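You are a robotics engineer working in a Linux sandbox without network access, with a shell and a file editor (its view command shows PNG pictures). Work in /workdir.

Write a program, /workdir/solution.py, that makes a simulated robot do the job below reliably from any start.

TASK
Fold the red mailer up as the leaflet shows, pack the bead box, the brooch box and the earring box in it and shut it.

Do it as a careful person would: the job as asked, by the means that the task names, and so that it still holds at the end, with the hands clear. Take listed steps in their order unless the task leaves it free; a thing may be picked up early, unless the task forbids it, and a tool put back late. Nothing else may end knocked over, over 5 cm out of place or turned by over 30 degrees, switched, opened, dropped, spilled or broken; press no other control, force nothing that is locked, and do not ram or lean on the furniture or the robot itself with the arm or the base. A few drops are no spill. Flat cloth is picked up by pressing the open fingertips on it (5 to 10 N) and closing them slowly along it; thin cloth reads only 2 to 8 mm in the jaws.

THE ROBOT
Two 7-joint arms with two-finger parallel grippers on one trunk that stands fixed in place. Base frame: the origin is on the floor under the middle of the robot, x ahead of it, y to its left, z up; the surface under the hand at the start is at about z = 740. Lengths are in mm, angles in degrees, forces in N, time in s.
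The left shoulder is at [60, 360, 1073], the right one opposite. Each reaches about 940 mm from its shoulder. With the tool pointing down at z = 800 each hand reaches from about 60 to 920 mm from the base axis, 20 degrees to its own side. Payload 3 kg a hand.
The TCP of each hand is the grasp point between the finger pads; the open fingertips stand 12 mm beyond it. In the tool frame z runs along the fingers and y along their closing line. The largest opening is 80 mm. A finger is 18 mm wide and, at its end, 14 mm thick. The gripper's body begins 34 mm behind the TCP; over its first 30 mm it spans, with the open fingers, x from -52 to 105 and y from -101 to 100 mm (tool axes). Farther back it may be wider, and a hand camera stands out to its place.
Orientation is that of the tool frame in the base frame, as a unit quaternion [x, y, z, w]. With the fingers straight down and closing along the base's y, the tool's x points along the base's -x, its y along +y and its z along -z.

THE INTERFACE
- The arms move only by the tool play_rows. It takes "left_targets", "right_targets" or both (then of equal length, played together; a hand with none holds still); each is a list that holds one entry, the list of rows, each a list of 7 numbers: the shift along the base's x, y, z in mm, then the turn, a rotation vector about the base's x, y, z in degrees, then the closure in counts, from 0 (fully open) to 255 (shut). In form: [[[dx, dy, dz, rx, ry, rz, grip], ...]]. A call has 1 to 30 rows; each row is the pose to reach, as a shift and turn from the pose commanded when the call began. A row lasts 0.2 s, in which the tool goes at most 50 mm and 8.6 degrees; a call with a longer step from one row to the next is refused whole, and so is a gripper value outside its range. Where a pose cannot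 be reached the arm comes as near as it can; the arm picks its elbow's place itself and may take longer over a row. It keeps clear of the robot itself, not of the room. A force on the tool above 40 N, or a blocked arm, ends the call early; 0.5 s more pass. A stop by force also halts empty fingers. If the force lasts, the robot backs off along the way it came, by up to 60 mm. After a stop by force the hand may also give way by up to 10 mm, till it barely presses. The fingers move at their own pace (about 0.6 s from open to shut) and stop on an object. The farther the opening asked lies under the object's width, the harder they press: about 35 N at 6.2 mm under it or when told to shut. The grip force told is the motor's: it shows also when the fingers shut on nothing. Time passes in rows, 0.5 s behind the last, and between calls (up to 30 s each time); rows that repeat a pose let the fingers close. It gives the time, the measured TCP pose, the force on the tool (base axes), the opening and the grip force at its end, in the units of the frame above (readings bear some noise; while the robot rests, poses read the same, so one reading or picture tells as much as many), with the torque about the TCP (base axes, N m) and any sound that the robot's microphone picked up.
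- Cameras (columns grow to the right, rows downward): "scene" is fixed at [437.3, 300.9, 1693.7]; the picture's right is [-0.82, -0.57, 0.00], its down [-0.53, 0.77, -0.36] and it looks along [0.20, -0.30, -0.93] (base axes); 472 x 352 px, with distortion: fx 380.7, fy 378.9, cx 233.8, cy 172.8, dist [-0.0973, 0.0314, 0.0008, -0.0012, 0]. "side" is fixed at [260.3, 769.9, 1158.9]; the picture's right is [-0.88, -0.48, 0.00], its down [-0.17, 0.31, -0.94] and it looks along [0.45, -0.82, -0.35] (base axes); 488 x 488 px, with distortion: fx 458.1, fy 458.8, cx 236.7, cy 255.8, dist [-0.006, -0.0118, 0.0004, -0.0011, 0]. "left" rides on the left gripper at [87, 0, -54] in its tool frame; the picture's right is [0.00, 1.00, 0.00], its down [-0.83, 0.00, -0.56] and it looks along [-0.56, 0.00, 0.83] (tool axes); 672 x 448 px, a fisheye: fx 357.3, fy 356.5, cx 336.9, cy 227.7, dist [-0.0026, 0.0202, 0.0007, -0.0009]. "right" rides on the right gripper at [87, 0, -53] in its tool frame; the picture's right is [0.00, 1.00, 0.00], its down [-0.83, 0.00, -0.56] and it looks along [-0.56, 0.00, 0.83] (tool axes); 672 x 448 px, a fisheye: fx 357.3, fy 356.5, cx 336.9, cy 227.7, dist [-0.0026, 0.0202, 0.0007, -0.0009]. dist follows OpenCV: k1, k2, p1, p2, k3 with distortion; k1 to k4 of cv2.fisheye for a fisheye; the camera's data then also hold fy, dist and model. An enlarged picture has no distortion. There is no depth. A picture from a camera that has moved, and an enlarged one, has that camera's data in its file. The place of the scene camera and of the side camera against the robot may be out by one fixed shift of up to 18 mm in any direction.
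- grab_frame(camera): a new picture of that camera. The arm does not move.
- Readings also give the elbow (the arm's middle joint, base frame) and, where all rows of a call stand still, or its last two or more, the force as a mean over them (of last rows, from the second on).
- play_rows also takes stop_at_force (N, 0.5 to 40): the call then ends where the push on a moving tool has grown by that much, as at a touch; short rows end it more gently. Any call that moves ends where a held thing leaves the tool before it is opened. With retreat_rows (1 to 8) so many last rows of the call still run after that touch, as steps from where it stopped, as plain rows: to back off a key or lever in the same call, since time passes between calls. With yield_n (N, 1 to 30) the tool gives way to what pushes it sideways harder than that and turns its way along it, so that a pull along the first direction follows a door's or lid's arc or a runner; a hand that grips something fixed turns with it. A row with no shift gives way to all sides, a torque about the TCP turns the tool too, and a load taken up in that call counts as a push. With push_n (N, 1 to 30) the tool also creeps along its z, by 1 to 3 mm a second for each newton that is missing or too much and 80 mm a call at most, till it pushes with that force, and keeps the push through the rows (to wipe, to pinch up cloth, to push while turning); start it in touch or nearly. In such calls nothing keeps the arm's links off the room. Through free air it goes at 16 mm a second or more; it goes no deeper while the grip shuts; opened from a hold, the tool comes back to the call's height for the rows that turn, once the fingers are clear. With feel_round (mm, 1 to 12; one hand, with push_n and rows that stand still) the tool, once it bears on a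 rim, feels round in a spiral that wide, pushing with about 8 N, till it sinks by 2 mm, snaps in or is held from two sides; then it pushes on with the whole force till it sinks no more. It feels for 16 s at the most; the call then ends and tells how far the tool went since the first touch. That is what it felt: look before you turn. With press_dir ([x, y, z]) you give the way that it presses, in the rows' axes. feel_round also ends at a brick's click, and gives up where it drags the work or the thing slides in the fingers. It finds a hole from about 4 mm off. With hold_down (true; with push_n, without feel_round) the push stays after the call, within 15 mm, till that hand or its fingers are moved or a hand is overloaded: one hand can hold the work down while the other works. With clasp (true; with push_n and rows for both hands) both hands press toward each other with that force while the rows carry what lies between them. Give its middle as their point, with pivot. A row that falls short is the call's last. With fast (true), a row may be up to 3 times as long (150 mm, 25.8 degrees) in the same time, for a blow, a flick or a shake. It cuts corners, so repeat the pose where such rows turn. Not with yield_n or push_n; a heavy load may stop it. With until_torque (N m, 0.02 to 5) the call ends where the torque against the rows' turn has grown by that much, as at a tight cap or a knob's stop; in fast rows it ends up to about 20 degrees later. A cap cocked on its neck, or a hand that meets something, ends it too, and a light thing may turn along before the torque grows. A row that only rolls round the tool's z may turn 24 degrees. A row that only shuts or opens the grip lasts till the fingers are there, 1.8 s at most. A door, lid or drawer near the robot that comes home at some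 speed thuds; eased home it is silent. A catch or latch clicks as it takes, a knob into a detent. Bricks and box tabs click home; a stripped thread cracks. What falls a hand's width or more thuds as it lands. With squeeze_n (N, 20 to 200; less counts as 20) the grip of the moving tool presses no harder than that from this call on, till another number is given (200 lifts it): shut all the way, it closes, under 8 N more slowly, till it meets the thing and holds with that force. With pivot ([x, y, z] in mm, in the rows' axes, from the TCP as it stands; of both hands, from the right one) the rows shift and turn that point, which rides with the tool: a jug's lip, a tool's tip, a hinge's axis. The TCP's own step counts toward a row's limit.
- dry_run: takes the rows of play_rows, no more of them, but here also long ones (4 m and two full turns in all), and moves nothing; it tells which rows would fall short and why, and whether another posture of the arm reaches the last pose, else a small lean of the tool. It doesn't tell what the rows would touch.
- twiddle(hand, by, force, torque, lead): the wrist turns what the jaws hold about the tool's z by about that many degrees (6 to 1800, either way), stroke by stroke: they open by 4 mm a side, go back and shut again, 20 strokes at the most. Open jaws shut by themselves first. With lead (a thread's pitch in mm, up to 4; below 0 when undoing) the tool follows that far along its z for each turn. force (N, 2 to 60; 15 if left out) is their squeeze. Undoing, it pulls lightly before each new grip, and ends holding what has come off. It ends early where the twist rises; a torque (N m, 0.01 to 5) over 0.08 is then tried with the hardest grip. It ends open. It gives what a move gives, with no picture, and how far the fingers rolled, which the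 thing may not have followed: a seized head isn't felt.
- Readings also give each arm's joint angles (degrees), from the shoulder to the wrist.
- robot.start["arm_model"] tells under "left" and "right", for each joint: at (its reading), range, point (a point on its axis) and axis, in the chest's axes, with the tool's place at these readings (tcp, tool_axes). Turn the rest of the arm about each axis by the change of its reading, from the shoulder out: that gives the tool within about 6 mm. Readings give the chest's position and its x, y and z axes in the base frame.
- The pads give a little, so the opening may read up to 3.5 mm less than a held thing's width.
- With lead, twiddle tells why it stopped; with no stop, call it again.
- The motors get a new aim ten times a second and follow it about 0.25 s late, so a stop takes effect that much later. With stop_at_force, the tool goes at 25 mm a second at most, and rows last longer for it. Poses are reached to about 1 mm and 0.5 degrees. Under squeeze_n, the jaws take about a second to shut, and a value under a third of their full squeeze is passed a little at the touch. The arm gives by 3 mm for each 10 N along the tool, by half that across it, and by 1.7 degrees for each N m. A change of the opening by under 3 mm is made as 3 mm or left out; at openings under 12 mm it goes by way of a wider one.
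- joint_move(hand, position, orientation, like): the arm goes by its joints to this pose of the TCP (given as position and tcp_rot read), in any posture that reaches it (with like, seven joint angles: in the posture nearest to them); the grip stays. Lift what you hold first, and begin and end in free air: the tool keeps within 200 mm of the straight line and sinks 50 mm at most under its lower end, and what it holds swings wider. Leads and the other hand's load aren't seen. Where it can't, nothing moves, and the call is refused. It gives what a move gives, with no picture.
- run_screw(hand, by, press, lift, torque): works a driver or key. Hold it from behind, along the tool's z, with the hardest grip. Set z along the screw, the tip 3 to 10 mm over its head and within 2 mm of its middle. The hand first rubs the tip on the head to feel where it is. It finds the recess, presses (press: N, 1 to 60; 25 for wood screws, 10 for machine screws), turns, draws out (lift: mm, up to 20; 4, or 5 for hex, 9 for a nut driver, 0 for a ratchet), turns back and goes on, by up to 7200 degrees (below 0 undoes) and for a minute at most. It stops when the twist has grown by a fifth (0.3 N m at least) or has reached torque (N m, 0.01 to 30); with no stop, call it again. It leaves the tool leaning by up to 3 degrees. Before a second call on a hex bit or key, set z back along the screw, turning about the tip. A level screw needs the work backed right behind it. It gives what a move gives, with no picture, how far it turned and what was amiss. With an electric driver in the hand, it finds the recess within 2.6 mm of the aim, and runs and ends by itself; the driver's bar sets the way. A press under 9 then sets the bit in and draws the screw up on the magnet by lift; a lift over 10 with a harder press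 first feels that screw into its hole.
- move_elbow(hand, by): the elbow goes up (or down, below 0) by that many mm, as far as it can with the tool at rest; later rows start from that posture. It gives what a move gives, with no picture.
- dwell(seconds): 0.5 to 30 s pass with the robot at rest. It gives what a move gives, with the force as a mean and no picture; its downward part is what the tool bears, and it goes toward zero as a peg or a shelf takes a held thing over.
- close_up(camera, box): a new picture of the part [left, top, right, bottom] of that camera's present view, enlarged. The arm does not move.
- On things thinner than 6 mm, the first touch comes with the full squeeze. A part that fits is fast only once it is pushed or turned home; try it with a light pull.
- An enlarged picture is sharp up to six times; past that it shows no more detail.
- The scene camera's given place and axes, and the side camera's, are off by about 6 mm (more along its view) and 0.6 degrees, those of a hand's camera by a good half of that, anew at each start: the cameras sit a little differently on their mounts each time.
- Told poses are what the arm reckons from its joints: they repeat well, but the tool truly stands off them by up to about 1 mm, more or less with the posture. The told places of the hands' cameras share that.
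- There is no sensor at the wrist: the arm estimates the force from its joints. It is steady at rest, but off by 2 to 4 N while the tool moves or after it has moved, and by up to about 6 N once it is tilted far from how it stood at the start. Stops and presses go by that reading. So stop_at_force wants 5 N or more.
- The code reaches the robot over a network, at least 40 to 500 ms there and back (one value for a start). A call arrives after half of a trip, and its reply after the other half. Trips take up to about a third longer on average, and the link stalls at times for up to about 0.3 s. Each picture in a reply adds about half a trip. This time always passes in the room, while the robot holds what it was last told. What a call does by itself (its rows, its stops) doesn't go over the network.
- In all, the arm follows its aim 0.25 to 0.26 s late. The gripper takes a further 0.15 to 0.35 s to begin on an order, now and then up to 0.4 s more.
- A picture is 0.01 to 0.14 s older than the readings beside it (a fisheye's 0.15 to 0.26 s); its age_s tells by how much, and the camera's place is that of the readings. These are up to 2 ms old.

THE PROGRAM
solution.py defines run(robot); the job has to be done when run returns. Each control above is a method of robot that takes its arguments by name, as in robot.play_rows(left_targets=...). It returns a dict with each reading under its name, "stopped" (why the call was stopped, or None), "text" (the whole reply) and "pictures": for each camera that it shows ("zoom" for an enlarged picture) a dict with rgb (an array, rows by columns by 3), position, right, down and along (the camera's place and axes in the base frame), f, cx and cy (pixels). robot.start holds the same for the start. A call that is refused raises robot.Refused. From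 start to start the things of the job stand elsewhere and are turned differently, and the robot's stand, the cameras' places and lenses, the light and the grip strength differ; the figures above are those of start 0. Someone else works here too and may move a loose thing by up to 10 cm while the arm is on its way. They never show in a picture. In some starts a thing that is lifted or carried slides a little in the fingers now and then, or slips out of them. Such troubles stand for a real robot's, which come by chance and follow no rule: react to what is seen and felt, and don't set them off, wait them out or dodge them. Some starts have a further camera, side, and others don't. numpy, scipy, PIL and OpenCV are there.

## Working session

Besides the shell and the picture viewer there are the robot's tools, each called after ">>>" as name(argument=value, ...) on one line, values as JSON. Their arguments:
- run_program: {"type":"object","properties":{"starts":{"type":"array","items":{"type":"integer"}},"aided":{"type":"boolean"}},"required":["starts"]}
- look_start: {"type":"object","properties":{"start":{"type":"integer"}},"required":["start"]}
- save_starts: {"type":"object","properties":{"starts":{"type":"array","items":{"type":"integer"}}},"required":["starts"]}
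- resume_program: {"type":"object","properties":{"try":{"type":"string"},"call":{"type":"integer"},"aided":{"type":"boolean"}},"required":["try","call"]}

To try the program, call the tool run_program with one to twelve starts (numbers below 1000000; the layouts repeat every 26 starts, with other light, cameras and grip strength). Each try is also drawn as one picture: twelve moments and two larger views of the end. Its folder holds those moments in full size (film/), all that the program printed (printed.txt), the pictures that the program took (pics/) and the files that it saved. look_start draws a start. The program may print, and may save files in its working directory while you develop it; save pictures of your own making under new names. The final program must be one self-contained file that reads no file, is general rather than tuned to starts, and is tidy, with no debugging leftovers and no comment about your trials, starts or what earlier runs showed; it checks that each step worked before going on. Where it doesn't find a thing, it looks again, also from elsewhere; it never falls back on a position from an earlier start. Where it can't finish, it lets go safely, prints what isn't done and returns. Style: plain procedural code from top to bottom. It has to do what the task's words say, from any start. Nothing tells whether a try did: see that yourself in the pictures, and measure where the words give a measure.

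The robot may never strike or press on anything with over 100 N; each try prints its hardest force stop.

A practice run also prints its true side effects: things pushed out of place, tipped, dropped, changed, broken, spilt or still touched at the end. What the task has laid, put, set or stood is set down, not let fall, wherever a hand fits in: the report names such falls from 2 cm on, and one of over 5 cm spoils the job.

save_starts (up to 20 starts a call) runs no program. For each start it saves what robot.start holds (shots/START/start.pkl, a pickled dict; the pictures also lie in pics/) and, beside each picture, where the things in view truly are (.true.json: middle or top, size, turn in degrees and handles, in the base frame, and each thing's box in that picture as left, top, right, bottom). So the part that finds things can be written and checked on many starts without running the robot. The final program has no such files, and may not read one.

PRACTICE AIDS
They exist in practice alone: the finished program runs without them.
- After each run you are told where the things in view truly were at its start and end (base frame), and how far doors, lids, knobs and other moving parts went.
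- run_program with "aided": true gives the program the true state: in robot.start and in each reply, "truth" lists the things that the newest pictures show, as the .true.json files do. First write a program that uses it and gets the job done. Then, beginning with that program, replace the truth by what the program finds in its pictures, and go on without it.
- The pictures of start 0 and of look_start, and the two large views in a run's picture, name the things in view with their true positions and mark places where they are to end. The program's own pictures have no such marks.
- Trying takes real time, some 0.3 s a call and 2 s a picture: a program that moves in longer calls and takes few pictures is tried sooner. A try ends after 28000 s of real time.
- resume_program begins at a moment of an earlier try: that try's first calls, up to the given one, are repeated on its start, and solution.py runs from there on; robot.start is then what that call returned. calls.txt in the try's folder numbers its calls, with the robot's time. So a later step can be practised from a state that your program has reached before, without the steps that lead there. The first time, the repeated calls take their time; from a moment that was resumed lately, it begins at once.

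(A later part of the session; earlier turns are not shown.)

```bash
cd /workdir; cat src/p2.py src/p3.py
```

```text
# ---------------------------------------------------------------- the boxes

def box_frame(box):
    return vec(box['x'], box['y'], box['z']), turn(H, box['yaw'])


def box_silhouette(box, eye):
    """Points on the edges of the box that bound it as seen from the eye, and their directions, in its frame."""
    centre, axes = box_frame(box)
    half = vec(*BOX_SIZE[box['name']], BOX_HEIGHT) / 2
    eye = (eye - centre) @ axes
    points, directions = [], []
    for along in range(3):
        for signs in ((1, 1), (1, -1), (-1, 1), (-1, -1)):
            middle = np.insert(vec(*signs), along, 0)
            if (middle * eye > half).sum() == 1:
                steps = np.arange(3 - half[along], half[along] - 2, 3)
                points += [middle * half + np.eye(3)[along] * step for step in steps]
                directions += [np.eye(3)[along]] * len(steps)
    return np.array(points), np.array(directions)


def fit_box(view, box):
    """Fit a box of its known size to the picture. Its quality is the share of its outline that was found."""
    eye = camera_pose(view, known)[0]
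    pixels_a_mm = view['f'] / np.linalg.norm(box_frame(box)[0] - eye)
    level = view['coolness' if box['name'] == 'earring box' else 'darkness']
    print_width = np.ones((2 * int(0.8 + pixels_a_mm) + 1,) * 2)
    level, belongs = (cv2.morphologyEx(image, cv2.MORPH_CLOSE, print_width) for image in (level, view['foreign']))
    for reach in (10, 6, 3):
        centre, axes = box_frame(box)
        points, directions = box_silhouette(box, eye)
        pixels = project(view, known, centre + points @ axes.T)
        normals = unit(project(view, known, centre + (points + directions) @ axes.T) - pixels)[:, ::-1] * [1, -1]
        normals *= np.sign((normals * (pixels - project(view, known, centre))).sum(1, keepdims=True))
        offsets, found = find_edges(level, belongs, pixels, normals, 0.5 + reach * pixels_a_mm)
        found &= in_sight(view, pixels)
        pixels = pixels + normals * offsets[:, None]

        def misses(trial):
            centre, axes = box_frame(trial)
            miss = ((project(view, known, centre + points @ axes.T) - pixels) * normals).sum(1)
            return miss[found] / (0.3 * reach * pixels_a_mm)

        box = adjust(box, {'x': 10, 'y': 10, 'yaw': 15}, misses)
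    return {**box, 'quality': (np.abs(misses(box)) < 2.5).sum() / len(points)}


def name_by_colour(view, place):
    top = place + np.array([[(u, v, BOX_HEIGHT / 2) for u in range(-10, 11, 2) for v in range(-10, 11, 2)]])
    pixels = project(view, known, top)
    red, green, _ = np.median(pick_up_pixels(view['colour'], pixels)[0], axis=0)
    if green > 1.25 * red + 5:
        return 'bead box'
    return 'earring box' if np.median(pick_up_pixels(view['darkness'], pixels)) < 0.2 else 'brooch box'


def find_boxes(view):
    """The boxes that the picture shows outside the mailer, by name."""
    foreign, seen = from_above(view, 'foreign', BOX_HEIGHT)
    patches = cv2.morphologyEx(np.uint8((foreign > 0) & seen), cv2.MORPH_CLOSE, np.ones((3, 3)))
    patches = cv2.morphologyEx(patches, cv2.MORPH_OPEN, np.ones((3, 3)))
    boxes = {}
    for contour in cv2.findContours(patches, cv2.RETR_LIST, cv2.CHAIN_APPROX_SIMPLE)[0]:
        (column, row), sides, angle = cv2.minAreaRect(contour)
        place = vec(MAP_X[0, 0] + row * CELL, MAP_Y[0, 0] + column * CELL, known['z'] + BOX_HEIGHT / 2 + 5)
        if min(sides) * CELL < 25 or max(sides) * CELL > 90 or cv2.contourArea(contour, oriented=True) > 0:
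            continue
        name = name_by_colour(view, place)
        turns = (0, 45) if name == 'brooch box' else (0, 45, 90, 135)
        fits = [fit_box(view, dict(zip('xyz', place), name=name, yaw=extra - angle)) for extra in turns]
        box = max(fits, key=lambda fit: fit['quality'])
        if box['quality'] > boxes.get(name, {'quality': 0.68})['quality']:
            boxes[name] = box
    return boxes


# ---------------------------------------------------------------- where to work

def spare_reach(side, position, z):
    """How much farther the arm could stretch with the TCP at this position and the tool along z."""
    wrist = position - 207 * z - vec(60, -360 * side, 1073)
    along = (wrist * z).sum(-1)
    return 719 - np.hypot(along, np.sqrt((wrist ** 2).sum(-1) - along ** 2) - 88)


def gaps_to(mask):
    """For each cell of the map the distance to the nearest cell of the mask; negative within it."""
    outside, inside = (cv2.distanceTransform(np.uint8(cells), cv2.DIST_L2, 5) for cells in (~mask, mask))
    return CELL * (outside - inside)


def placed(places, points):
    """Points of the mailer's frame in the room, for each place given as x, y and yaw."""
    x, y, yaw = places.T[..., None]
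    u, v, h = np.array(points, float).T
    return np.dstack([x + cos(yaw) * u - sin(yaw) * v, y + sin(yaw) * u + cos(yaw) * v, 0 * x + known['z'] + h])


def intrusion(gaps, places, points, margin):
    return np.maximum(margin - pick_up_pixels(gaps, to_cells(placed(places, points))).min(1), 0)


def map_table(views):
    """Maps of the distance to the nearest thing in the way, and to the nearest place that is not table."""
    free, floor = np.zeros(MAP_X.shape, np.uint8), np.zeros(MAP_X.shape, bool)
    for view in views:
        darkness, seen = from_above(view, 'darkness')
        free |= seen & (darkness < 0.35) & (from_above(view, 'coolness')[0] < -0.02) & (from_above(view, 'redness')[0] < RED)
        floor |= seen & (darkness > 0.45) & (from_above(view, 'coolness')[0] < 0.12)
    for panel in PANELS.values():
        cv2.fillConvexPoly(free, np.int32(to_cells(np.array([in_room(vec(u, v, 0)) for u, v in panel[3]]))), 1)
    free = cv2.morphologyEx(free, cv2.MORPH_CLOSE, np.ones((5, 5))) > 0
    things = cv2.morphologyEx(np.uint8(~free & ~floor), cv2.MORPH_OPEN, np.ones((5, 5)))
    centres = [tuple(np.int32(to_cells(box_frame(box)[0])).tolist()) for box in boxes.values()]
    for one in centres:
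        for other in centres:
            cv2.line(things, one, other, 1, int(TRAY_WIDTH / CELL))
    return gaps_to(things > 0), gaps_to(~free)


def choose_workplace():
    """The place and turn of the mailer where both arms reach it, the table bears it and nothing is in the way."""
    to_things, to_edge = known['maps']
    hands = [(side * u, v, 0) for side in NAME for u, v in ((245, -70), (245, -20), (245, 30), (200, 80))]
    bearing = [(-90, -55, 0), (90, -55, 0), (-190, 0, 0), (190, 0, 0), (70, 160, 0)]
    places = vec(*[(x, y, yaw) for x in range(525, 640, 5) for y in range(-280, -60, 5) for yaw in (-92, -95, -98)])
    cost = 0.03 * np.linalg.norm(places[:, :2] - (565, -185), axis=1) + 0.1 * np.abs(places[:, 2] + 95)
    cost += intrusion(to_things, places, BLANK, 15) + 0.03 * intrusion(to_things, places, BLANK, 70)
    cost += intrusion(to_things, places, hands, 10)
    cost += 0.7 * intrusion(to_edge, places, bearing, 20) + 0.1 * intrusion(to_edge, places, bearing, 50)
    for side, tip, behind in FARTHEST:
        tip, behind = placed(places, [tip, behind]).transpose(1, 0, 2)
        cost += 2 * np.maximum(12 - spare_reach(side, tip - 12 * unit(tip - behind), unit(tip - behind)), 0)
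    return places[cost.argmin()]


def choose_route():
    """Places of the mailer on a way to the workplace that bends round the things on the table."""
    start, goal = vec(known['x'], known['y'], known['yaw']), known['workplace']
    start[2] = goal[2] + wrapped(start[2] - goal[2])
    shares = np.linspace(0, 1, 13)[1:, None]
    routes = []
    for bend in [vec(x, y, 0) for x in range(-60, 61, 20) for y in range(-60, 61, 20)]:
        route = start + (goal - start) * shares + bend * sin(180 * shares)
        routes.append((intrusion(known['maps'][0], route, BLANK, 15).mean() + 0.02 * np.linalg.norm(bend), route))
    return min(routes, key=lambda entry: entry[0])[1]


# ---------------------------------------------------------------- moving

def measured(side):
    return vec(*latest[f'{NAME[side]}_position']), Rotation.from_quat(latest[f'{NAME[side]}_tcp_rot']).as_matrix()


def opening(side):
    return latest[f'{NAME[side]}_grip_width']


def force(side):
    """The force on that hand, in the mailer's axes."""
    return vec(*latest[f'{NAME[side]}_ft_force']) @ mailer_frame()[1]


def wait(seconds):
    latest.update(robot.dwell(seconds=seconds))


def require(condition, complaint):
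    if not condition:
        raise Trouble(complaint)


def lean_and_roll(side, axes):
    """An orientation as a lean (a rotation vector) after a roll about the vertical that this wrist can make."""
    across = np.cross(-H, axes[:, 2])
    lean = across / (np.linalg.norm(across) + 1e-9) * np.degrees(np.arccos(np.clip(-axes[2, 2], -1, 1)))
    x = turn(lean, -1) @ axes[:, 0]
    return lean, ROLL_MIDDLE[side] + wrapped(np.degrees(np.arctan2(-x[1], -x[0])) - ROLL_MIDDLE[side])


def rows_through(side, poses, step, swing):
    """Poses at most a step and a swing apart that lead from the hand's aim through the given ones."""
    rows = [aim[side]]
    for position, axes, width in poses:
        start = np.hstack([rows[-1][0], *lean_and_roll(side, rows[-1][1]), rows[-1][2]])
        change = np.hstack([position, *lean_and_roll(side, axes), start[7] if width is None else width]) - start
        length = max(np.linalg.norm(change[:3]) / step, (np.linalg.norm(change[3:6]) + abs(change[6])) / swing)
        count = max(1, int(np.ceil(length - 1e-6)))
        for row in start + change * np.arange(1, count + 1)[:, None] / count:
            rows.append((row[:3], turn(row[3:6], 1) @ turn(H, row[6]) @ DOWN, row[7]))
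    return rows[1:]


def as_targets(side, rows):
    position, axes, _ = aim[side]
    targets = [[*(row[0] - position), *Rotation.from_matrix(row[1] @ axes.T).as_rotvec(degrees=True),
                round(255 * (1 - np.clip(row[2], 0, 80) / 80))] for row in rows]
    return {f'{NAME[side]}_targets': [np.array(targets).tolist()]}


def move(side, *poses, step=40, swing=8, touch=None, loaded=False, rough=False):
    """Take a hand through the poses. With touch it stops at that force; the result tells whether it did.

    A loaded hand must keep what it holds. A rough move may fall short of a pose that is out of reach."""
    rows = rows_through(side, poses, step, swing)
    while rows:
        batch, rows = rows[:30], rows[30:]
        latest.update(robot.play_rows(**as_targets(side, batch), **({'stop_at_force': touch} if touch else {})))
        aim[side] = batch[-1]
        sounds.extend(re.findall(r'click', latest['text']))
        if not latest['stopped'] and 'out of reach' not in latest['text']:
            continue
        number = re.search(r'row (\d+)', latest['text'])
        last = min(int(number[1]), len(batch)) - 1 if number else 0
        aim[side] = (*measured(side), batch[last][2])
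        if not latest['stopped']:
            require(rough or np.linalg.norm(aim[side][0] - batch[last][0]) < 15, 'a pose is out of reach')
            rows = rows_through(side, batch[last + 1:] + rows, step, swing)
        elif 'left the tool' in latest['text']:
            require(not loaded, 'the hand lost what it held')
            rows = rows_through(side, batch[last:] + rows, step, swing)
        else:
            require(touch, f'the {NAME[side]} hand met something')
            return True
    return False


def jaws(side, width):
    move(side, (*aim[side][:2], width))


def shifted(pose, offset):
    """A pose moved by an offset that is given in the mailer's axes."""
    return (pose[0] + mailer_frame()[1] @ offset, *pose[1:])


def pivoted(pose, point, axis, angle):
    """A pose turned about a line that is given in the mailer's frame."""
    centre, fold = in_room(point), turn(mailer_frame()[1] @ axis, angle)
    return centre + fold @ (pose[0] - centre), fold @ pose[1], pose[2]


def travel(side, goal, *further, high=150, **options):
    """Rise to that height over the table at least, cross over, come down on the goal and go on from there."""
    def raised(pose):
        return (vec(*pose[0][:2], max(pose[0][2], known['z'] + high)), *pose[1:])

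    move(side, raised(aim[side]), raised(goal), goal, *further, **options)


def tips(point, z, x, width=None, finger=None, face=0):
    """The pose that brings the middle between the fingertips to a point; all in the mailer's frame.

    With finger, a direction, the finger on that side comes there instead, face mm out from its pad."""
    axes, offset = tool_axes(z, x), vec(0, 0, 12)
    if finger is not None:
        offset[1] = np.sign(axes[:, 1] @ finger) * (width / 2 + face)
    return in_room(point - axes @ offset), mailer_frame()[1] @ axes, width


def from_side(side, pitch, heading=0):
    """The tool's z and x for a hand that comes from that side, pitched down, with its camera on top."""
    inward = turn(H, heading) @ (-side * U)
    return inward * cos(pitch) - H * sin(pitch), inward * sin(pitch) + H * cos(pitch)


def from_top(toward_u=0, toward_v=0):
    """The tool's z and x for a hand that comes from above and leans so, with its camera to the front."""
    return -vec(np.tan(np.radians(toward_u)), np.tan(np.radians(toward_v)), 1), -V


def park(side, high=200):
    travel(side, tips(vec(side * 260, -20, 200), *from_top()), high=high, rough=True)
    aim[side] = (*measured(side), aim[side][2])


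def lift_off(side, offset):
    """Take the load off a hand that presses down, and move it away by that offset."""
    pose = (*measured(side), None)
    move(side, shifted(pose, 4 * H), step=3)
    move(side, shifted(pose, offset))


def back_off():
    """Let go of everything, draw both hands back the way they point, and park them."""
    for side in NAME:
        aim[side] = (*measured(side), opening(side))
    for side in sorted(NAME, key=lambda side: -aim[side][0][2]):
        position, axes, width = aim[side]
        jaws(side, min(80, max(width + 8, 30)))
        if position[2] < known['z'] + 240:
            move(side, (position - 60 * axes[:, 2] + 5 * H, axes, None), step=12, rough=True)
        if known['found']:
            park(side, 250)


# ---------------------------------------------------------------- looking

def eye_pose(side, target, heading, distance, tilt):
    """A pose from which the hand's camera sees the target along that heading, tilted from the vertical."""
    for tilt in range(tilt, 66, 5):
        axes = turn(H, heading) @ turn(V, 24 - tilt) @ DOWN
        position = target - distance * turn(H, heading) @ vec(sin(tilt), 0, -cos(tilt)) - axes @ CAMERA_MOUNT
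        if spare_reach(side, position, axes[:, 2]) > 15:
            break
    return position, axes, 80


def photograph(side, pose, high=150):
    travel(side, pose, pose, pose, high=high, rough=True)
    aim[side] = (*measured(side), 80)
    return make_view(side, robot.grab_frame(camera=NAME[side])['pictures'][NAME[side]])


def view_mailer(side, tilt=55, distance=330, aside=0):
    height = 100 if known['back'] > 20 else 10
    target = in_room(vec(0, 30, height))
    return photograph(side, eye_pose(side, target, side * (42 + aside), distance, tilt - (100 - height) // 8),
                      high=260 if known['back'] > 20 else 200)
```

```bash
cd /workdir; cat src/p4.py
```

```text
# ---------------------------------------------------------------- finding the blank

def survey():
    """Look over the table with both hands till the flat blank is found."""
    for x, y, lean in ((470, 0, 0), (520, -60, 10), (440, 60, -8)):
        axes = turn(V, -lean) @ DOWN
        views = [photograph(side, (vec(x, y - 30 - side * 200, 1070), axes, 80)) for side in NAME]
        place, quality = search_blank(views)
        if quality > 0.7:
            known.update(fit_mailer(views[1:], {**known, **place}, POSE_DOUBTS, (12, 6, 3))[0], found=True)
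            return views
    raise Trouble('the flat mailer is not in sight')


def lifting_finger(v, h):
    """The left hand upright and open, with the back of its leading finger at this place before the base."""
    return tips(vec(-35, v, h), -H, -U, 80, V, 14)


def find_blank():
    """Find the blank, the table's height, the errors of both cameras and the way to the workplace."""
    overviews = survey()
    boxes.update(find_boxes(overviews[0]))
    move(RIGHT, (vec(400, -560, 1050), DOWN, 80), rough=True)
    travel(LEFT, lifting_finger(-55, 25))
    require(move(LEFT, lifting_finger(-55, -25), step=2, touch=7), 'the table is not where it should be')
    height = measured(LEFT)[0][2] - 12 - CARD
    lift_off(LEFT, 100 * H)
    target = in_room(15 * V)
    views = [photograph(LEFT, eye_pose(LEFT, target, heading, 320, 35), 250) for heading in (-20, -70)]
    move(LEFT, (vec(470, 330, 1070), DOWN, 80))
    views += [photograph(RIGHT, eye_pose(RIGHT, target, heading, 330, tilt), 250)
              for heading, tilt in ((-40, 20), (15, 35), (80, 25))]
    mounts = {key: doubt for side in NAME for key, doubt in zip(mount_keys(side), (3, 3, 5, 0.4, 0.4, 0.4))}
    state = fit_mailer(overviews + views, {**known, 'z': height}, {**POSE_DOUBTS, **mounts}, (16, 8, 4))[0]
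    shares = [mailer_edges(view, state, 4)[4].mean() for view in overviews + views]
    require(min(shares) > 0.6, 'the pictures of the blank do not agree')
    known.update(state)
    known['maps'] = map_table(overviews + views)
    known['workplace'] = choose_workplace()


# ---------------------------------------------------------------- the front and back walls

def press_down(side, pose, give, load, unloaded):
    """Lower a hand from a pose that is just in touch till it bears that load; it gives so much for each N."""
    asked = 0
    for _ in range(4):
        asked += 0.9 * (load - (force(side)[2] - unloaded))
        move(side, shifted(pose, give * asked), step=2)
        if force(side)[2] - unloaded > load - 4:
            return
    raise Trouble('there is nothing to hold down')


def hold_flat(side, u, v, load, heading=0):
    """Hold the card down on the table with the open fingertips."""
    z, x = from_side(side, 53, heading)
    pose = tips(vec(u, v, CARD + 7 * cos(53)), z, x, 76)
    travel(side, shifted(pose, 30 * H))
    unloaded = force(side)[2]
    move(side, shifted(pose, 2 * H), step=10)
    press_down(side, pose, -0.15 * (H + z * z[2]), load, unloaded)


def on_wall(end, angle, r, u, behind=0):
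    """The point r from the crease of the front wall (end -1) or the back wall (+1), and so far behind it."""
    return vec(u, end * (HALF_DEPTH + r * cos(angle) + behind * sin(angle)),
               CARD / 2 + r * sin(angle) - behind * cos(angle))


def front_grip(side, angle, u=60, lean=24, r=40, width=None):
    """The pose in which the hand of that side has the front wall, standing at that angle, in its jaws."""
    down = V * cos(angle) - H * sin(angle)
    return tips(on_wall(-1, angle, r, side * u), down * cos(lean) - side * U * sin(lean), side * U, width)


def pinch_front(side, angle, u=60, lean=24, high=150):
    width = min(80, 56 + 1.5 * max(0, abs(angle - known['front']) - 18))
    travel(side, front_grip(side, angle, u, lean, 85, width), high=high)
    move(side, front_grip(side, angle, u, lean), step=15)
    jaws(side, 0)
    require(1.2 < opening(side) < 6, 'the front wall is not in the jaws')
    known['front'] = angle


def pry_front_up():
    """Press a fingertip against the front wall's edge and take the edge up along its arc."""
    travel(LEFT, lifting_finger(-124, 6))
    move(LEFT, lifting_finger(-124, 0.3), lifting_finger(-119, 0.3), step=2)
    unloaded = force(LEFT)[1]
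    for edge in range(-117, -105):
        move(LEFT, lifting_finger(edge, 0.3))
        if unloaded - force(LEFT)[1] > 6:
            break
    arc = (2, 4, 7, 10, 15, 20, 27, 34, 41, 48, 55, 62, 68)
    move(LEFT, *[lifting_finger(edge + WALL * (1 - cos(a)) + a / 60, 0.3 + 62 * sin(a)) for a in arc], step=7)
    wait(4)
    move(LEFT, lifting_finger(-100, 52), lifting_finger(-125, 55), lifting_finger(-125, 100), step=20)


def carry_to_workplace():
    """Draw the mailer over the table by its front wall, which the left hand holds."""
    origin, axes = mailer_frame()
    position, tool = axes.T @ (aim[LEFT][0] - origin), axes.T @ aim[LEFT][1]
    route = [(vec(x, y, known['z']) + turn(H, yaw) @ position, turn(H, yaw) @ tool, None)
             for x, y, yaw in choose_route()]
    lifted = [shifted(pose, 12 * H) for pose in [aim[LEFT]] + route]
    move(LEFT, *lifted, route[-1], step=15, swing=4, loaded=True)
    known.update(zip(('x', 'y', 'yaw'), known['workplace']))


def raise_back():
    """Hold the lid down and swing the base up over the back wall's crease, by the front wall."""
    grip, held_at = aim[LEFT], known['front']

    def swung(base, front=None):
        front = np.interp(base, (0, 30, 84), (CARRY_ANGLE, 42, 22)) if front is None else front
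        return pivoted(pivoted(grip, on_wall(-1, 0, 0, 0), -U, front - held_at), on_wall(1, 0, 0, 0), -U, base)

    hold_flat(RIGHT, 62, 152, 20)
    move(LEFT, *map(swung, (6, 12, 20, 30, 40, 50, 60, 72, 84)), step=12, swing=5, loaded=True)
    wait(7)
    move(LEFT, *map(swung, (70, 58, 48)), step=12, swing=5, loaded=True)
    lift_off(RIGHT, vec(150, 0, 30))
    move(LEFT, *[shifted(swung(base), 3 * H) for base in (35, 22, 10, 0)], swung(0, 75), swung(0, 90),
         step=12, swing=5, loaded=True)
    wait(3)
    move(LEFT, swung(0, CARRY_ANGLE), step=12, swing=5)
    known.update(front=48, back=40)


def let_go_of_front(side, width):
    jaws(side, width)
    position, axes, _ = aim[side]
    move(side, (position - 25 * axes[:, 2] + 55 * H, axes, None))


def start_folding():
    """Get the front wall up, take the mailer to the workplace by it, and start the back wall's fold."""
    if known['back'] > 25:
        return
    hold_flat(RIGHT, 50, 62, 27, np.clip(known['yaw'], -98, -65) - known['yaw'])
    confirm_place(LEFT)
    if known['front'] < 25:
        pry_front_up()
        look(LEFT, 'front')
        require(known['front'] > 25, 'the front wall did not come up')
    pinch_front(LEFT, CARRY_ANGLE, 35, 18, high=110)
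    lift_off(RIGHT, turn(H, -95 - known['yaw']) @ vec(130, 0, 120))
    park(RIGHT)
    carry_to_workplace()
    look(RIGHT)
    raise_back()
    let_go_of_front(LEFT, 60)
    park(LEFT)
    look(RIGHT, 'back', 'front')
    require(known['back'] > 25, 'the back wall did not come up')


def bear_on_wall(load):
    """Press the over-folded wall down with the right hand and hold it, so that its crease sets."""
    pose, unloaded, lowered = aim[RIGHT], force(RIGHT)[2] - 3, 0
    for _ in range(5):
        lowered += np.clip(0.45 * (load - (force(RIGHT)[2] - unloaded)), 0, 5)
        move(RIGHT, shifted(pose, -lowered * H), step=2)
        if force(RIGHT)[2] - unloaded > load - 2:
            break
    wait(8)


def overfold_back():
    """Push the back wall, with the lid on it, far past upright so that it springs back to about upright."""
    offset, axes = panel_poses(known)['tuck']
    _, v, h = in_mailer(offset + axes @ (272 * V))
    rest = np.degrees(np.arctan2(h, v - HALF_DEPTH)) + 3

    def at_edge(angle):
        return tips(on_wall(1, angle, 220 + 0.3 * (angle - rest), 15, CARD / 2) + vec(0, 9, -24), *from_top(10, -4), 0)

    def on_face(angle, r, lean):
        corner = vec(0, 6.5 * sin(angle - lean), -2 * cos(angle))
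        return tips(on_wall(1, angle, r, 15, CARD / 2) + corner, *from_top(10, lean))

    travel(RIGHT, shifted(at_edge(rest), 18 * V), high=h + 42)
    pushes = ((85, 0), (100, 0), (115, 5), (128, 12), (139, 20))
    move(RIGHT, *map(at_edge, np.linspace(rest, max(rest, 72), 6)),
         *[on_face(angle, 200, lean) for angle, lean in pushes], step=14)
    move(RIGHT, *[on_face(angle, r, 22) for angle, r in ((137, 150), (134, 100), (132, 60), (134, 46), (139, 46))],
         step=12)
    bear_on_wall(15)
    way_back = ((134, 60, 22), (134, 150, 22), (130, 205, 12), (110, 205, 0), (90, 205, 0), (72, 205, 0), (72, 250, 0))
    move(RIGHT, *[on_face(*place) for place in way_back], step=25)
    known['back'] = 84


def overfold_front():
    hand = from_top(12, -5)

    def at_edge(angle):
        return tips(on_wall(-1, angle, WALL, 30, CARD / 2) + vec(0, -9, -19), *hand)

    def on_face(angle, r):
        return tips(on_wall(-1, angle, r, 30, CARD / 2) + vec(0, -6.5 * sin(angle), -2 * cos(angle)), *hand)

    travel(RIGHT, tips(vec(30, -128, 18), *hand, 0), high=120)
    move(RIGHT, *map(at_edge, (48, 60, 72, 85)), *[on_face(angle, 44) for angle in (100, 112, 125, 138)], step=10)
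    bear_on_wall(15)
    move(RIGHT, on_face(115, 50), on_face(80, 55), tips(vec(30, -100, 90), *hand), step=25)
    known['front'] = 83


def fold_ears(side):
    """Start each ear's fold near its foot, then push both far past square so that they stay turned in."""
    def one_ear(end, angle, clear=0):
        behind = CARD / 2 + clear
        point = vec(side * (85 + 45 * cos(angle) + behind * sin(angle)),
                    end * (52.5 - 45 * sin(angle) + behind * cos(angle)), 14)
        if end < 0:
            return tips(point, *from_side(side, 40), 0, V, 14)
        return tips(point, *from_side(side, 40), np.interp(angle, (0, 75), (70, 30)), V)

    def between(u, width, h=30):
        return tips(vec(side * u, 0, h), *from_side(side, 24), width)

    def both_ears(angle, r, fingers):
        return between(85 + r * cos(angle) + 1.4 * sin(angle), 2 * (54 - r * sin(angle) + 1.4 * cos(angle)) - fingers)

    travel(side, shifted(one_ear(1, 0, 10), side * 50 * U), high=110)
    for end, angle in ((1, 72), (-1, 78)):
        move(side, shifted(one_ear(end, 0, 10), side * 50 * U), one_ear(end, 0, 10), step=30)
        move(side, *[one_ear(end, a) for a in np.linspace(0, angle, 6)], step=6)
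        wait(2)
        move(side, one_ear(end, angle - 25, 2), one_ear(end, 25, 4), shifted(one_ear(end, 25, 4), side * 45 * U),
             step=15)
    move(side, between(155, 76), between(117, 76), step=15)
    move(side, *[both_ears(a, 40, 0) for a in (35, 45, 55, 65, 75, 90)],
         *[both_ears(a, 26, 28) for a in (105, 120, 135)], step=5)
    wait(8)
    move(side, both_ears(110, 26, 28), between(150, 20, 40), step=15)
    known.update({f'{NAME[side]} front ear': 79, f'{NAME[side]} back ear': 79})


def stand_ends_up(side):
    """With the other hand holding the far flap, stand the front and back walls up and turn these ears in."""
    ears = f'{NAME[side]} front ear', f'{NAME[side]} back ear'
    hold_flat(-side, -side * 182, 0, 28)
    look(side)
    if side == RIGHT:
        for wall, overfold in (('back', overfold_back), ('front', overfold_front)):
            if known[wall] < 68:
                overfold()
                look(RIGHT, wall)
                require(known[wall] > 68, f'the {wall} wall does not stay up')
    fold_ears(side)
    look(side, *ears, 'front', 'back')
    require(min(known[ear] for ear in ears) > 58, f'the {NAME[side]} ears do not stay in')
    park(side)
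    lift_off(-side, 90 * H)


# ---------------------------------------------------------------- the side walls

def raise_flap(side):
    """The other hand heaves the mailer by its front wall; this one goes under the flap and folds it up."""
    def under(angle, r=105):
        point = vec(side * (HALF_WIDTH + r * cos(angle) + 5 * sin(angle)), -30,
                    CARD / 2 + r * sin(angle) - 7 * cos(angle))
        return tips(point, *from_side(side, np.interp(angle, (25, 45, 90), (32, 20, 25))))

    grip = aim[-side]
    travel(side, tips(vec(side * 262, -30, 45), *from_side(side, 32), 0))
    move(-side, shifted(pivoted(grip, 0 * H, -V, side * 11), 38 * H), step=15, swing=4, loaded=True)
    move(side, under(27, 108), step=20)
    move(-side, grip, step=8, swing=3, loaded=True)
    move(side, *map(under, (35, 45, 60, 75, 85, 93)), step=14)
    wait(5)
    move(side, under(70), under(48, 115), under(42, 165), step=25)
    known[f'{NAME[side]} wall'] = 46


def nudge_back_wall(side):
    """Push the back wall upright once more, so that its ear lies low enough for the flap to roll over it."""
    def behind(angle, r=198):
        return tips(on_wall(1, angle, r, side * 45, CARD / 2) + 9 * V, *from_top(side * 25), 0)

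    travel(side, behind(62, 205), high=260)
    move(side, behind(70), behind(80), behind(89), behind(80), behind(78, 245), step=14)
    move(side, tips(vec(side * 200, -14, 260), *from_top(side * 25)))


def straddle(side, h, width, u=90.6, lean=0):
    """The hand over the side wall, with the pad of its outer finger against the wall's outside."""
    return tips(vec(side * u, -14, h), *from_top(side * lean), width, side * U)


def roll_flap(side):
    """Push the flap upright and over the ears, and press it down inside till its tab clicks into the base."""
    def pushing(u, h, width):
        return tips(vec(side * u, -14, h), *from_top(side * 45), width, -side * U, 14)

    travel(side, pushing(200, 70, 0))
    sounds.clear()
    for pose in (pushing(165, 75, 0), pushing(130, 92, 10), pushing(105, 100, 30), pushing(86, 102, 50),
                 pushing(66, 96, 55), straddle(side, 50, 52, 94, 45), straddle(side, 46, 50, lean=35),
                 straddle(side, 46, 46, lean=18), straddle(side, 46, 44), straddle(side, 25, 40)):
        move(side, pose, step=10, swing=5)
    squeezes = ((22, 30), (17.5, 26), (17.5, 20), (17.5, 15), (17.5, 10), (17.5, 6), (19, 14), (15, 14))
    for h, width in squeezes + ((19, 26), (15, 22), (15, 15), (15, 10), (15, 6), (19, 16), (14, 16)):
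        if not sounds:
            move(side, straddle(side, h, width), straddle(side, h, width), step=3)
    move(side, tips(vec(side * 85, -14, 25), *from_top(), 30), tips(vec(side * 85, -14, 76), *from_top()),
         tips(vec(side * 180, -14, 100), *from_top(side * 25)))


def build_side_wall(side):
    wall, top, inner = (f'{NAME[side]} {part}' for part in ('wall', 'wall top', 'inner wall'))
    look(side)
    park(side)
    pinch_front(-side, min(90, known['front'] + 14))
    move(-side, front_grip(-side, 90), step=8, swing=5, loaded=True)
    known['front'] = 90
    if known[wall] < 30:
        raise_flap(side)
        look(side, wall, 'back')
        require(known[wall] > 30, f'the {NAME[side]} flap did not come up')
    if known['back'] < 82:
        nudge_back_wall(side)
    roll_flap(side)
    known.update({wall: 90, top: 85, inner: 95, 'back': 88, f'{NAME[side]} front ear': 89, f'{NAME[side]} back ear': 89})
    park(side)
    let_go_of_front(-side, 36)
    park(-side)
    look(side, wall, 'front', 'back')
    require(known[wall] > 82, f'the {NAME[side]} wall did not lock')


# ---------------------------------------------------------------- packing

def heading_to(point):
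    return np.degrees(np.arctan2(point[1] - 360, point[0] - 60))


def search_box(name):
    """Look for a box where it was last seen, and then over the table. Tells whether it was found."""
    places = [(box_frame(boxes.pop(name))[0], 260)] if name in boxes else []
    places += [(vec(x, y, known['z']), 400) for x, y in ((640, 170), (760, 90), (520, 260), (520, 40), (680, 320))]
    for target, distance in places:
        boxes.update(find_boxes(photograph(LEFT, eye_pose(LEFT, target, heading_to(target) / 2, distance, 25))))
        if name in boxes:
            return True
    return False


def box_grip(box):
    """A pose within reach with the jaws across the box's short side and the hand clear of other things."""
    centre = box_frame(box)[0]
    length, width = BOX_SIZE[box['name']]
    others = [box_frame(other)[0] for other in boxes.values() if other['name'] != box['name']]
    choices = []
    for roll in wrapped(box['yaw'] + np.arange(0, 360, 90 if length == width else 180) + 80) - 80:
        for pitch in (0, 10, -10, 20, -20, 30, 38):
            axes = turn(H, roll) @ turn(V, pitch) @ DOWN
            position = centre - 9 * axes[:, 2]
            fingers = centre + np.outer((-1, 1), axes[:, 1]) * (width / 2 + 16)
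            body = in_mailer(position + vec((0, 101, -50), (0, -101, -50), (100, 0, -50)) @ axes.T)
            cost = abs(pitch) + 0.08 * abs(roll) + 50 * (abs(roll - ROLL_MIDDLE[LEFT]) > 155)
            cost += 3 * max(0, 20 - min(spare_reach(LEFT, position - back * axes[:, 2], axes[:, 2]) for back in (0, 60)))
            cost += sum(3 * max(0, 42 - np.linalg.norm(fingers - other, axis=1).min()) for other in others)
            cost += 100 * np.any((np.abs(body[:, 0]) < 150) & (np.abs(body[:, 1]) < 95))
            choices.append((cost, position, axes))
    _, position, axes = min(choices, key=lambda choice: choice[0])
    return position, axes, width + 16


def pick_up_box(name):
    """Take a box with the left hand. Gives the box's corners in the tool's frame."""
    for _ in range(3):
        position, axes, width = box_grip(boxes[name])
        seen = find_boxes(photograph(LEFT, (position - 60 * axes[:, 2], axes, 80), high=130))
        require(name in seen, f'the {name} is no longer where it was')
        shift = np.linalg.norm(box_frame(seen[name])[0] - box_frame(boxes[name])[0])
        boxes.update(seen)
        if shift < 12:
            break
    position, axes, width = grip = box_grip(boxes[name])
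    move(LEFT, shifted(grip, 22 * H))
    move(LEFT, shifted(grip, -14 * H), step=3, touch=7)
    position = measured(LEFT)[0]
    require(position[2] < grip[0][2] + 2, f'the fingers landed on something beside the {name}')
    centre = vec(*box_frame(boxes[name])[0][:2], position[2] + 12 * axes[2, 2] - 7 * abs(axes[2, 0]) + BOX_HEIGHT / 2)
    position = position + 4 * H
    move(LEFT, (position, axes, None))
    jaws(LEFT, 0)
    require(abs(opening(LEFT) + 1 - BOX_SIZE[name][1]) < 4, f'the {name} is not in the jaws')
    half = vec(*BOX_SIZE[name], BOX_HEIGHT) / 2
    level = np.column_stack([np.cross(axes[:, 1], H), axes[:, 1], H])
    corners = np.array([half * (x, y, z) for x in (-1, 1) for y in (-1, 1) for z in (-1, 1)]) @ level.T
    return (corners + centre - position) @ axes


def set_box_in(name, corners):
    """Set the held box down in its place in the row. The hand leans at the ends to clear the side walls."""
    end, width = BOX_PLACE[name], BOX_SIZE[name][1]
    hand = from_top(-15 * end)
    around_tips = (corners - 12 * H) @ tool_axes(*hand).T
    u = end * (62.5 - width / 2) if end else (BOX_SIZE['bead box'][1] - BOX_SIZE['earring box'][1]) / 2
    v = -4
    lowest = max(CARD + 0.5 - around_tips[:, 2].min(), 12 if end else 21.5)
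    crossing = RIM + 14 - around_tips[:, 2].min()
    move(LEFT, shifted(aim[LEFT], 20 * H), step=15, loaded=True)
    travel(LEFT, tips(vec(-220, -20, crossing), *hand), tips(vec(u - 4 * end, v, crossing), *hand),
           high=crossing + 12, step=30, loaded=True)
    move(LEFT, tips(vec(u - 3 * end, v, lowest + 24), *hand), step=12, loaded=True)
    move(LEFT, tips(vec(u, v, lowest), *hand), step=4, touch=8, loaded=True)
    require(opening(LEFT) > width - 6, f'the {name} has left the jaws')
    jaws(LEFT, width + 6)
    move(LEFT, tips(vec(u - 3 * end, v, 45), *hand), tips(vec(u - 5 * end, v, 100), *hand), step=15)


def area_inside():
    """How much of the mailer's floor is covered with things, as the left hand sees it from above."""
    view = photograph(LEFT, tips(vec(-20, -15, 165), *from_top(-10), 80), high=170)
    foreign, seen = from_above(view, 'foreign', CARD + BOX_HEIGHT)
    u, v, _ = np.moveaxis(in_mailer(np.dstack([MAP_X, MAP_Y, MAP_X])), -1, 0)
    covered = cv2.morphologyEx(np.uint8((foreign > 0) & seen), cv2.MORPH_CLOSE, np.ones((3, 3)))
    return covered[(np.abs(u) < 78) & (np.abs(v) < 46)].sum() * CELL ** 2


def pack_box(name):
    if search_box(name):
        corners = pick_up_box(name)
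        del boxes[name]
        set_box_in(name, corners)
    area = area_inside()
    park(LEFT)
    require(area - known['packed area'] > 0.5 * np.prod(BOX_SIZE[name]), f'the {name} is not seen in the mailer')
    known['packed area'] = area


# ---------------------------------------------------------------- the lid

def lid_lean(h):
    """How far behind the back wall's crease the upright lid stands at that height."""
    return WALL * cos(known['back']) + (h - HINGE) * cos(known['back'] + known['lid'])


def on_tuck(lid, tuck, r, outside=0):
    """The point r along the tuck and so far outside it, with the lid and the tuck at these angles."""
    return vec(0, HALF_DEPTH - LID * sin(lid) - r * sin(lid + tuck) + outside * cos(lid + tuck),
               HINGE + LID * cos(lid) + r * cos(lid + tuck) + outside * sin(lid + tuck))


def crease_tuck():
    """Bend the tuck forward. It must keep some spring, to bear on the front wall when the lid is shut."""
    lean = lid_lean(190) * V

    def grip(angle, back=0, width=None):
        point = on_tuck(0, angle, 31 + back * cos(55)) + lean - U * (46 + back * sin(55))
        return tips(point, (V * sin(angle) - H * cos(angle)) * cos(55) + U * sin(55),
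                    H * cos(angle) - V * sin(angle), width)

    start = known['tuck']
    travel(LEFT, grip(start, 55, 64), high=240)
    move(LEFT, grip(start), step=15)
    jaws(LEFT, 0)
    require(1.2 < opening(LEFT) < 6, 'the tuck is not in the jaws')
    move(LEFT, *map(grip, np.linspace(start, 80, 9)), step=8, swing=5)
    wait(4)
    move(LEFT, *map(grip, (70, 60, 50, 44)), step=8, swing=5)
    jaws(LEFT, 30)
    move(LEFT, grip(44, 60))
    known['tuck'] = 44


def fold_wing(side):
    """Push a wing of the lid square, then squeeze it nearly flat on the lid so that it stays turned in."""
    lid, hand = HALF_DEPTH + lid_lean(128), from_side(side, 6)

    def pushing(angle, clear=0):
        behind = CARD / 2 + clear
        point = vec(side * (77 + 43 * cos(angle) + behind * sin(angle)), lid - 43 * sin(angle) + behind * cos(angle), 128)
        return tips(point, *hand, 0, -V, 14)

    def around(u, before, behind):
        return tips(vec(side * u, lid + (behind - before) / 2, 128), *hand, before + behind)

    travel(side, shifted(pushing(0, 14), side * 45 * U), high=130)
    move(side, pushing(0, 14), step=20)
    move(side, *map(pushing, (0, 10, 20, 32, 45, 60, 75, 90)), step=6)
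    squeeze = [(78.5, 34, 24)] * 3 + [(70, 34, 20), (64, 34, 8), (55, 32, 3), (48, 24, 1.4)] + [(45, 11.6, 1.4)] * 2
    move(side, *[around(*place) for place in squeeze], step=5)
    wait(8)
    move(side, around(48, 24, 4), around(55, 34, 8), around(85, 34, 8), around(150, 34, 8), step=12)
    known[f'{NAME[side]} wing'] = 97


def prepare_lid():
    """While the right hand holds the front wall, the left one creases the tuck and the left wing."""
    look(LEFT, 'lid')
    park(LEFT)
    pinch_front(RIGHT, 90)
    look(LEFT, 'lid')
    if known['tuck'] < 30:
        crease_tuck()
    if known['left wing'] < 86:
        fold_wing(LEFT)
    look(LEFT, 'tuck', 'left wing')
    require(known['tuck'] > 30, 'the tuck does not stay bent')
    require(known['left wing'] > 86, 'the left wing does not stay in')
    park(LEFT)
    jaws(RIGHT, 30)
    move(RIGHT, front_grip(RIGHT, 90, r=74), shifted(front_grip(RIGHT, 90, r=74), vec(30, -70, 10)))
    park(RIGHT)


def hold_left_wall():
    pose = tips(vec(-82, 0, RIM + 9), *from_side(LEFT, 8), 56)
    travel(LEFT, shifted(pose, vec(-53, 0, 6)), high=130)
    move(LEFT, shifted(pose, 4 * H), step=12)
    press_down(LEFT, pose, -0.15 * H, 28, force(LEFT)[2])


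def shut_lid():
    """Span the tuck and the lid with the jaws, and lead the tuck in behind the front wall."""
    hinge, lean = vec(0, HALF_DEPTH, HINGE), lid_lean(164)

    def span(front_pad, tilt, width):
        across = V * cos(tilt) + H * sin(tilt)
        return tips(front_pad + across * width / 2, V * sin(tilt) - H * cos(tilt), U, width)

    def leading(lid, tuck, tilt, gap=0):
        point = on_tuck(lid, tuck, 35, CARD / 2)
        return span(point, tilt, (CARD / 2 + gap - (point - hinge) @ (V * cos(lid) + H * sin(lid))) / cos(lid - tilt))

    def easing(lid, r, low, width):
        point = hinge + r * (H * cos(lid) - V * sin(lid)) + CARD / 2 * (V * cos(lid) + H * sin(lid))
        tilt = np.degrees(np.arcsin((point[2] - low) / width))
        return span(point - width * (V * cos(tilt) + H * sin(tilt)), tilt, width)

    travel(RIGHT, span(vec(0, 31 + lean, 222), 0, 64), high=240)
    poses = [span(vec(0, v + lean * share, h), 0, 64)
             for v, share, h in ((31, 1, 198), (20.5, 1, 181), (17.5, 0.9, 165), (18, 0.7, 155))]
    poses += [leading(5, 112, 0, 12), leading(15, 115, 4, 2), leading(30, 115, 10), leading(45, 115, 16),
              leading(55, 114, 20), leading(63, 112, 20)]
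    for pose in poses:
        move(RIGHT, pose, step=7)
    for pose in (easing(67, 53, 72, 60), easing(75, 55, 70, 62), easing(83, 58, 68, 62)):
        move(RIGHT, pose, step=5)
    lift_off(LEFT, vec(-80, 0, 2))
    move(RIGHT, span(vec(0, -66, 67), 0, 62), span(vec(0, -66, 65), 0, 62), step=3)
    wait(4)
    move(RIGHT, span(vec(0, -66, 72), 0, 62), step=3)
    move(RIGHT, span(vec(0, -66, 150), 0, 62))
    known.update({'lid': 90, 'tuck': 89})


def shut_mailer():
    """While the left hand holds the left wall, the right one creases the right wing and shuts the lid."""
    if known['lid'] < 85:
        hold_left_wall()
        look(RIGHT, 'lid')
        if known['right wing'] < 86:
            fold_wing(RIGHT)
            look(RIGHT, 'right wing', 'lid')
            require(known['right wing'] > 86, 'the right wing does not stay in')
        shut_lid()
    park(LEFT)
    look(RIGHT, 'lid')
    park(RIGHT)
    require(known['lid'] > 85, 'the lid does not stay shut')


# ---------------------------------------------------------------- the job

def recover():
    """After a trouble: let go, see how the mailer stands now, and bring it back if it has left the workplace."""
    back_off()
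    if 'workplace' not in known:
        return
    look_afresh()
    strayed = np.abs(vec(known['x'], known['y'], known['yaw']) - known['workplace']) > (20, 20, 5)
    if known['back'] > 25 and strayed.any():
        pinch_front(LEFT, max(CARRY_ANGLE, known['front']), 35, 18)
        carry_to_workplace()
        let_go_of_front(LEFT, 50)
        park(LEFT)
        look(RIGHT, 'front')
        park(RIGHT)


def achieve(step, *arguments):
    """Do a step, up to four times. Tells whether it worked."""
    for attempt in range(4):
        try:
            if attempt:
                recover()
            step(*arguments)
            return True
        except (Trouble, robot.Refused) as trouble:
            print(f'Trouble: {trouble}.')
    return False


def begin(given_robot):
    global robot
    robot = given_robot
    latest.update(robot.start)
    aim.update({side: (*measured(side), opening(side)) for side in NAME})
    boxes.clear()
    known.clear()
    known.update(dict.fromkeys(CREASES + mount_keys(LEFT) + mount_keys(RIGHT) + ['x', 'y', 'packed area'], 0.0))
    known.update(yaw=-90.0, z=TABLE, found=False)


def run(given_robot):
    begin(given_robot)
    steps = [('finding the mailer', find_blank),
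             ('starting the front and back walls', start_folding),
             ('the front and back walls and the right ears', stand_ends_up, RIGHT),
             ('the left ears', stand_ends_up, LEFT),
             ('the right wall', build_side_wall, RIGHT),
             ('the left wall', build_side_wall, LEFT),
             *[(f'packing the {name}', pack_box, name) for name in BOX_PLACE],
             ('the tuck and the left wing', prepare_lid),
             ('shutting the lid', shut_mailer)]
    while steps and achieve(*steps[0][1:]):
        steps.pop(0)
    if steps:
        try:
            back_off()
        except (Trouble, robot.Refused) as trouble:
            print(f'Trouble while letting go: {trouble}.')
        print('Not done: ' + '; '.join(step[0] for step in steps) + '.')
    else:
        print('The mailer is folded, packed and shut.')
```

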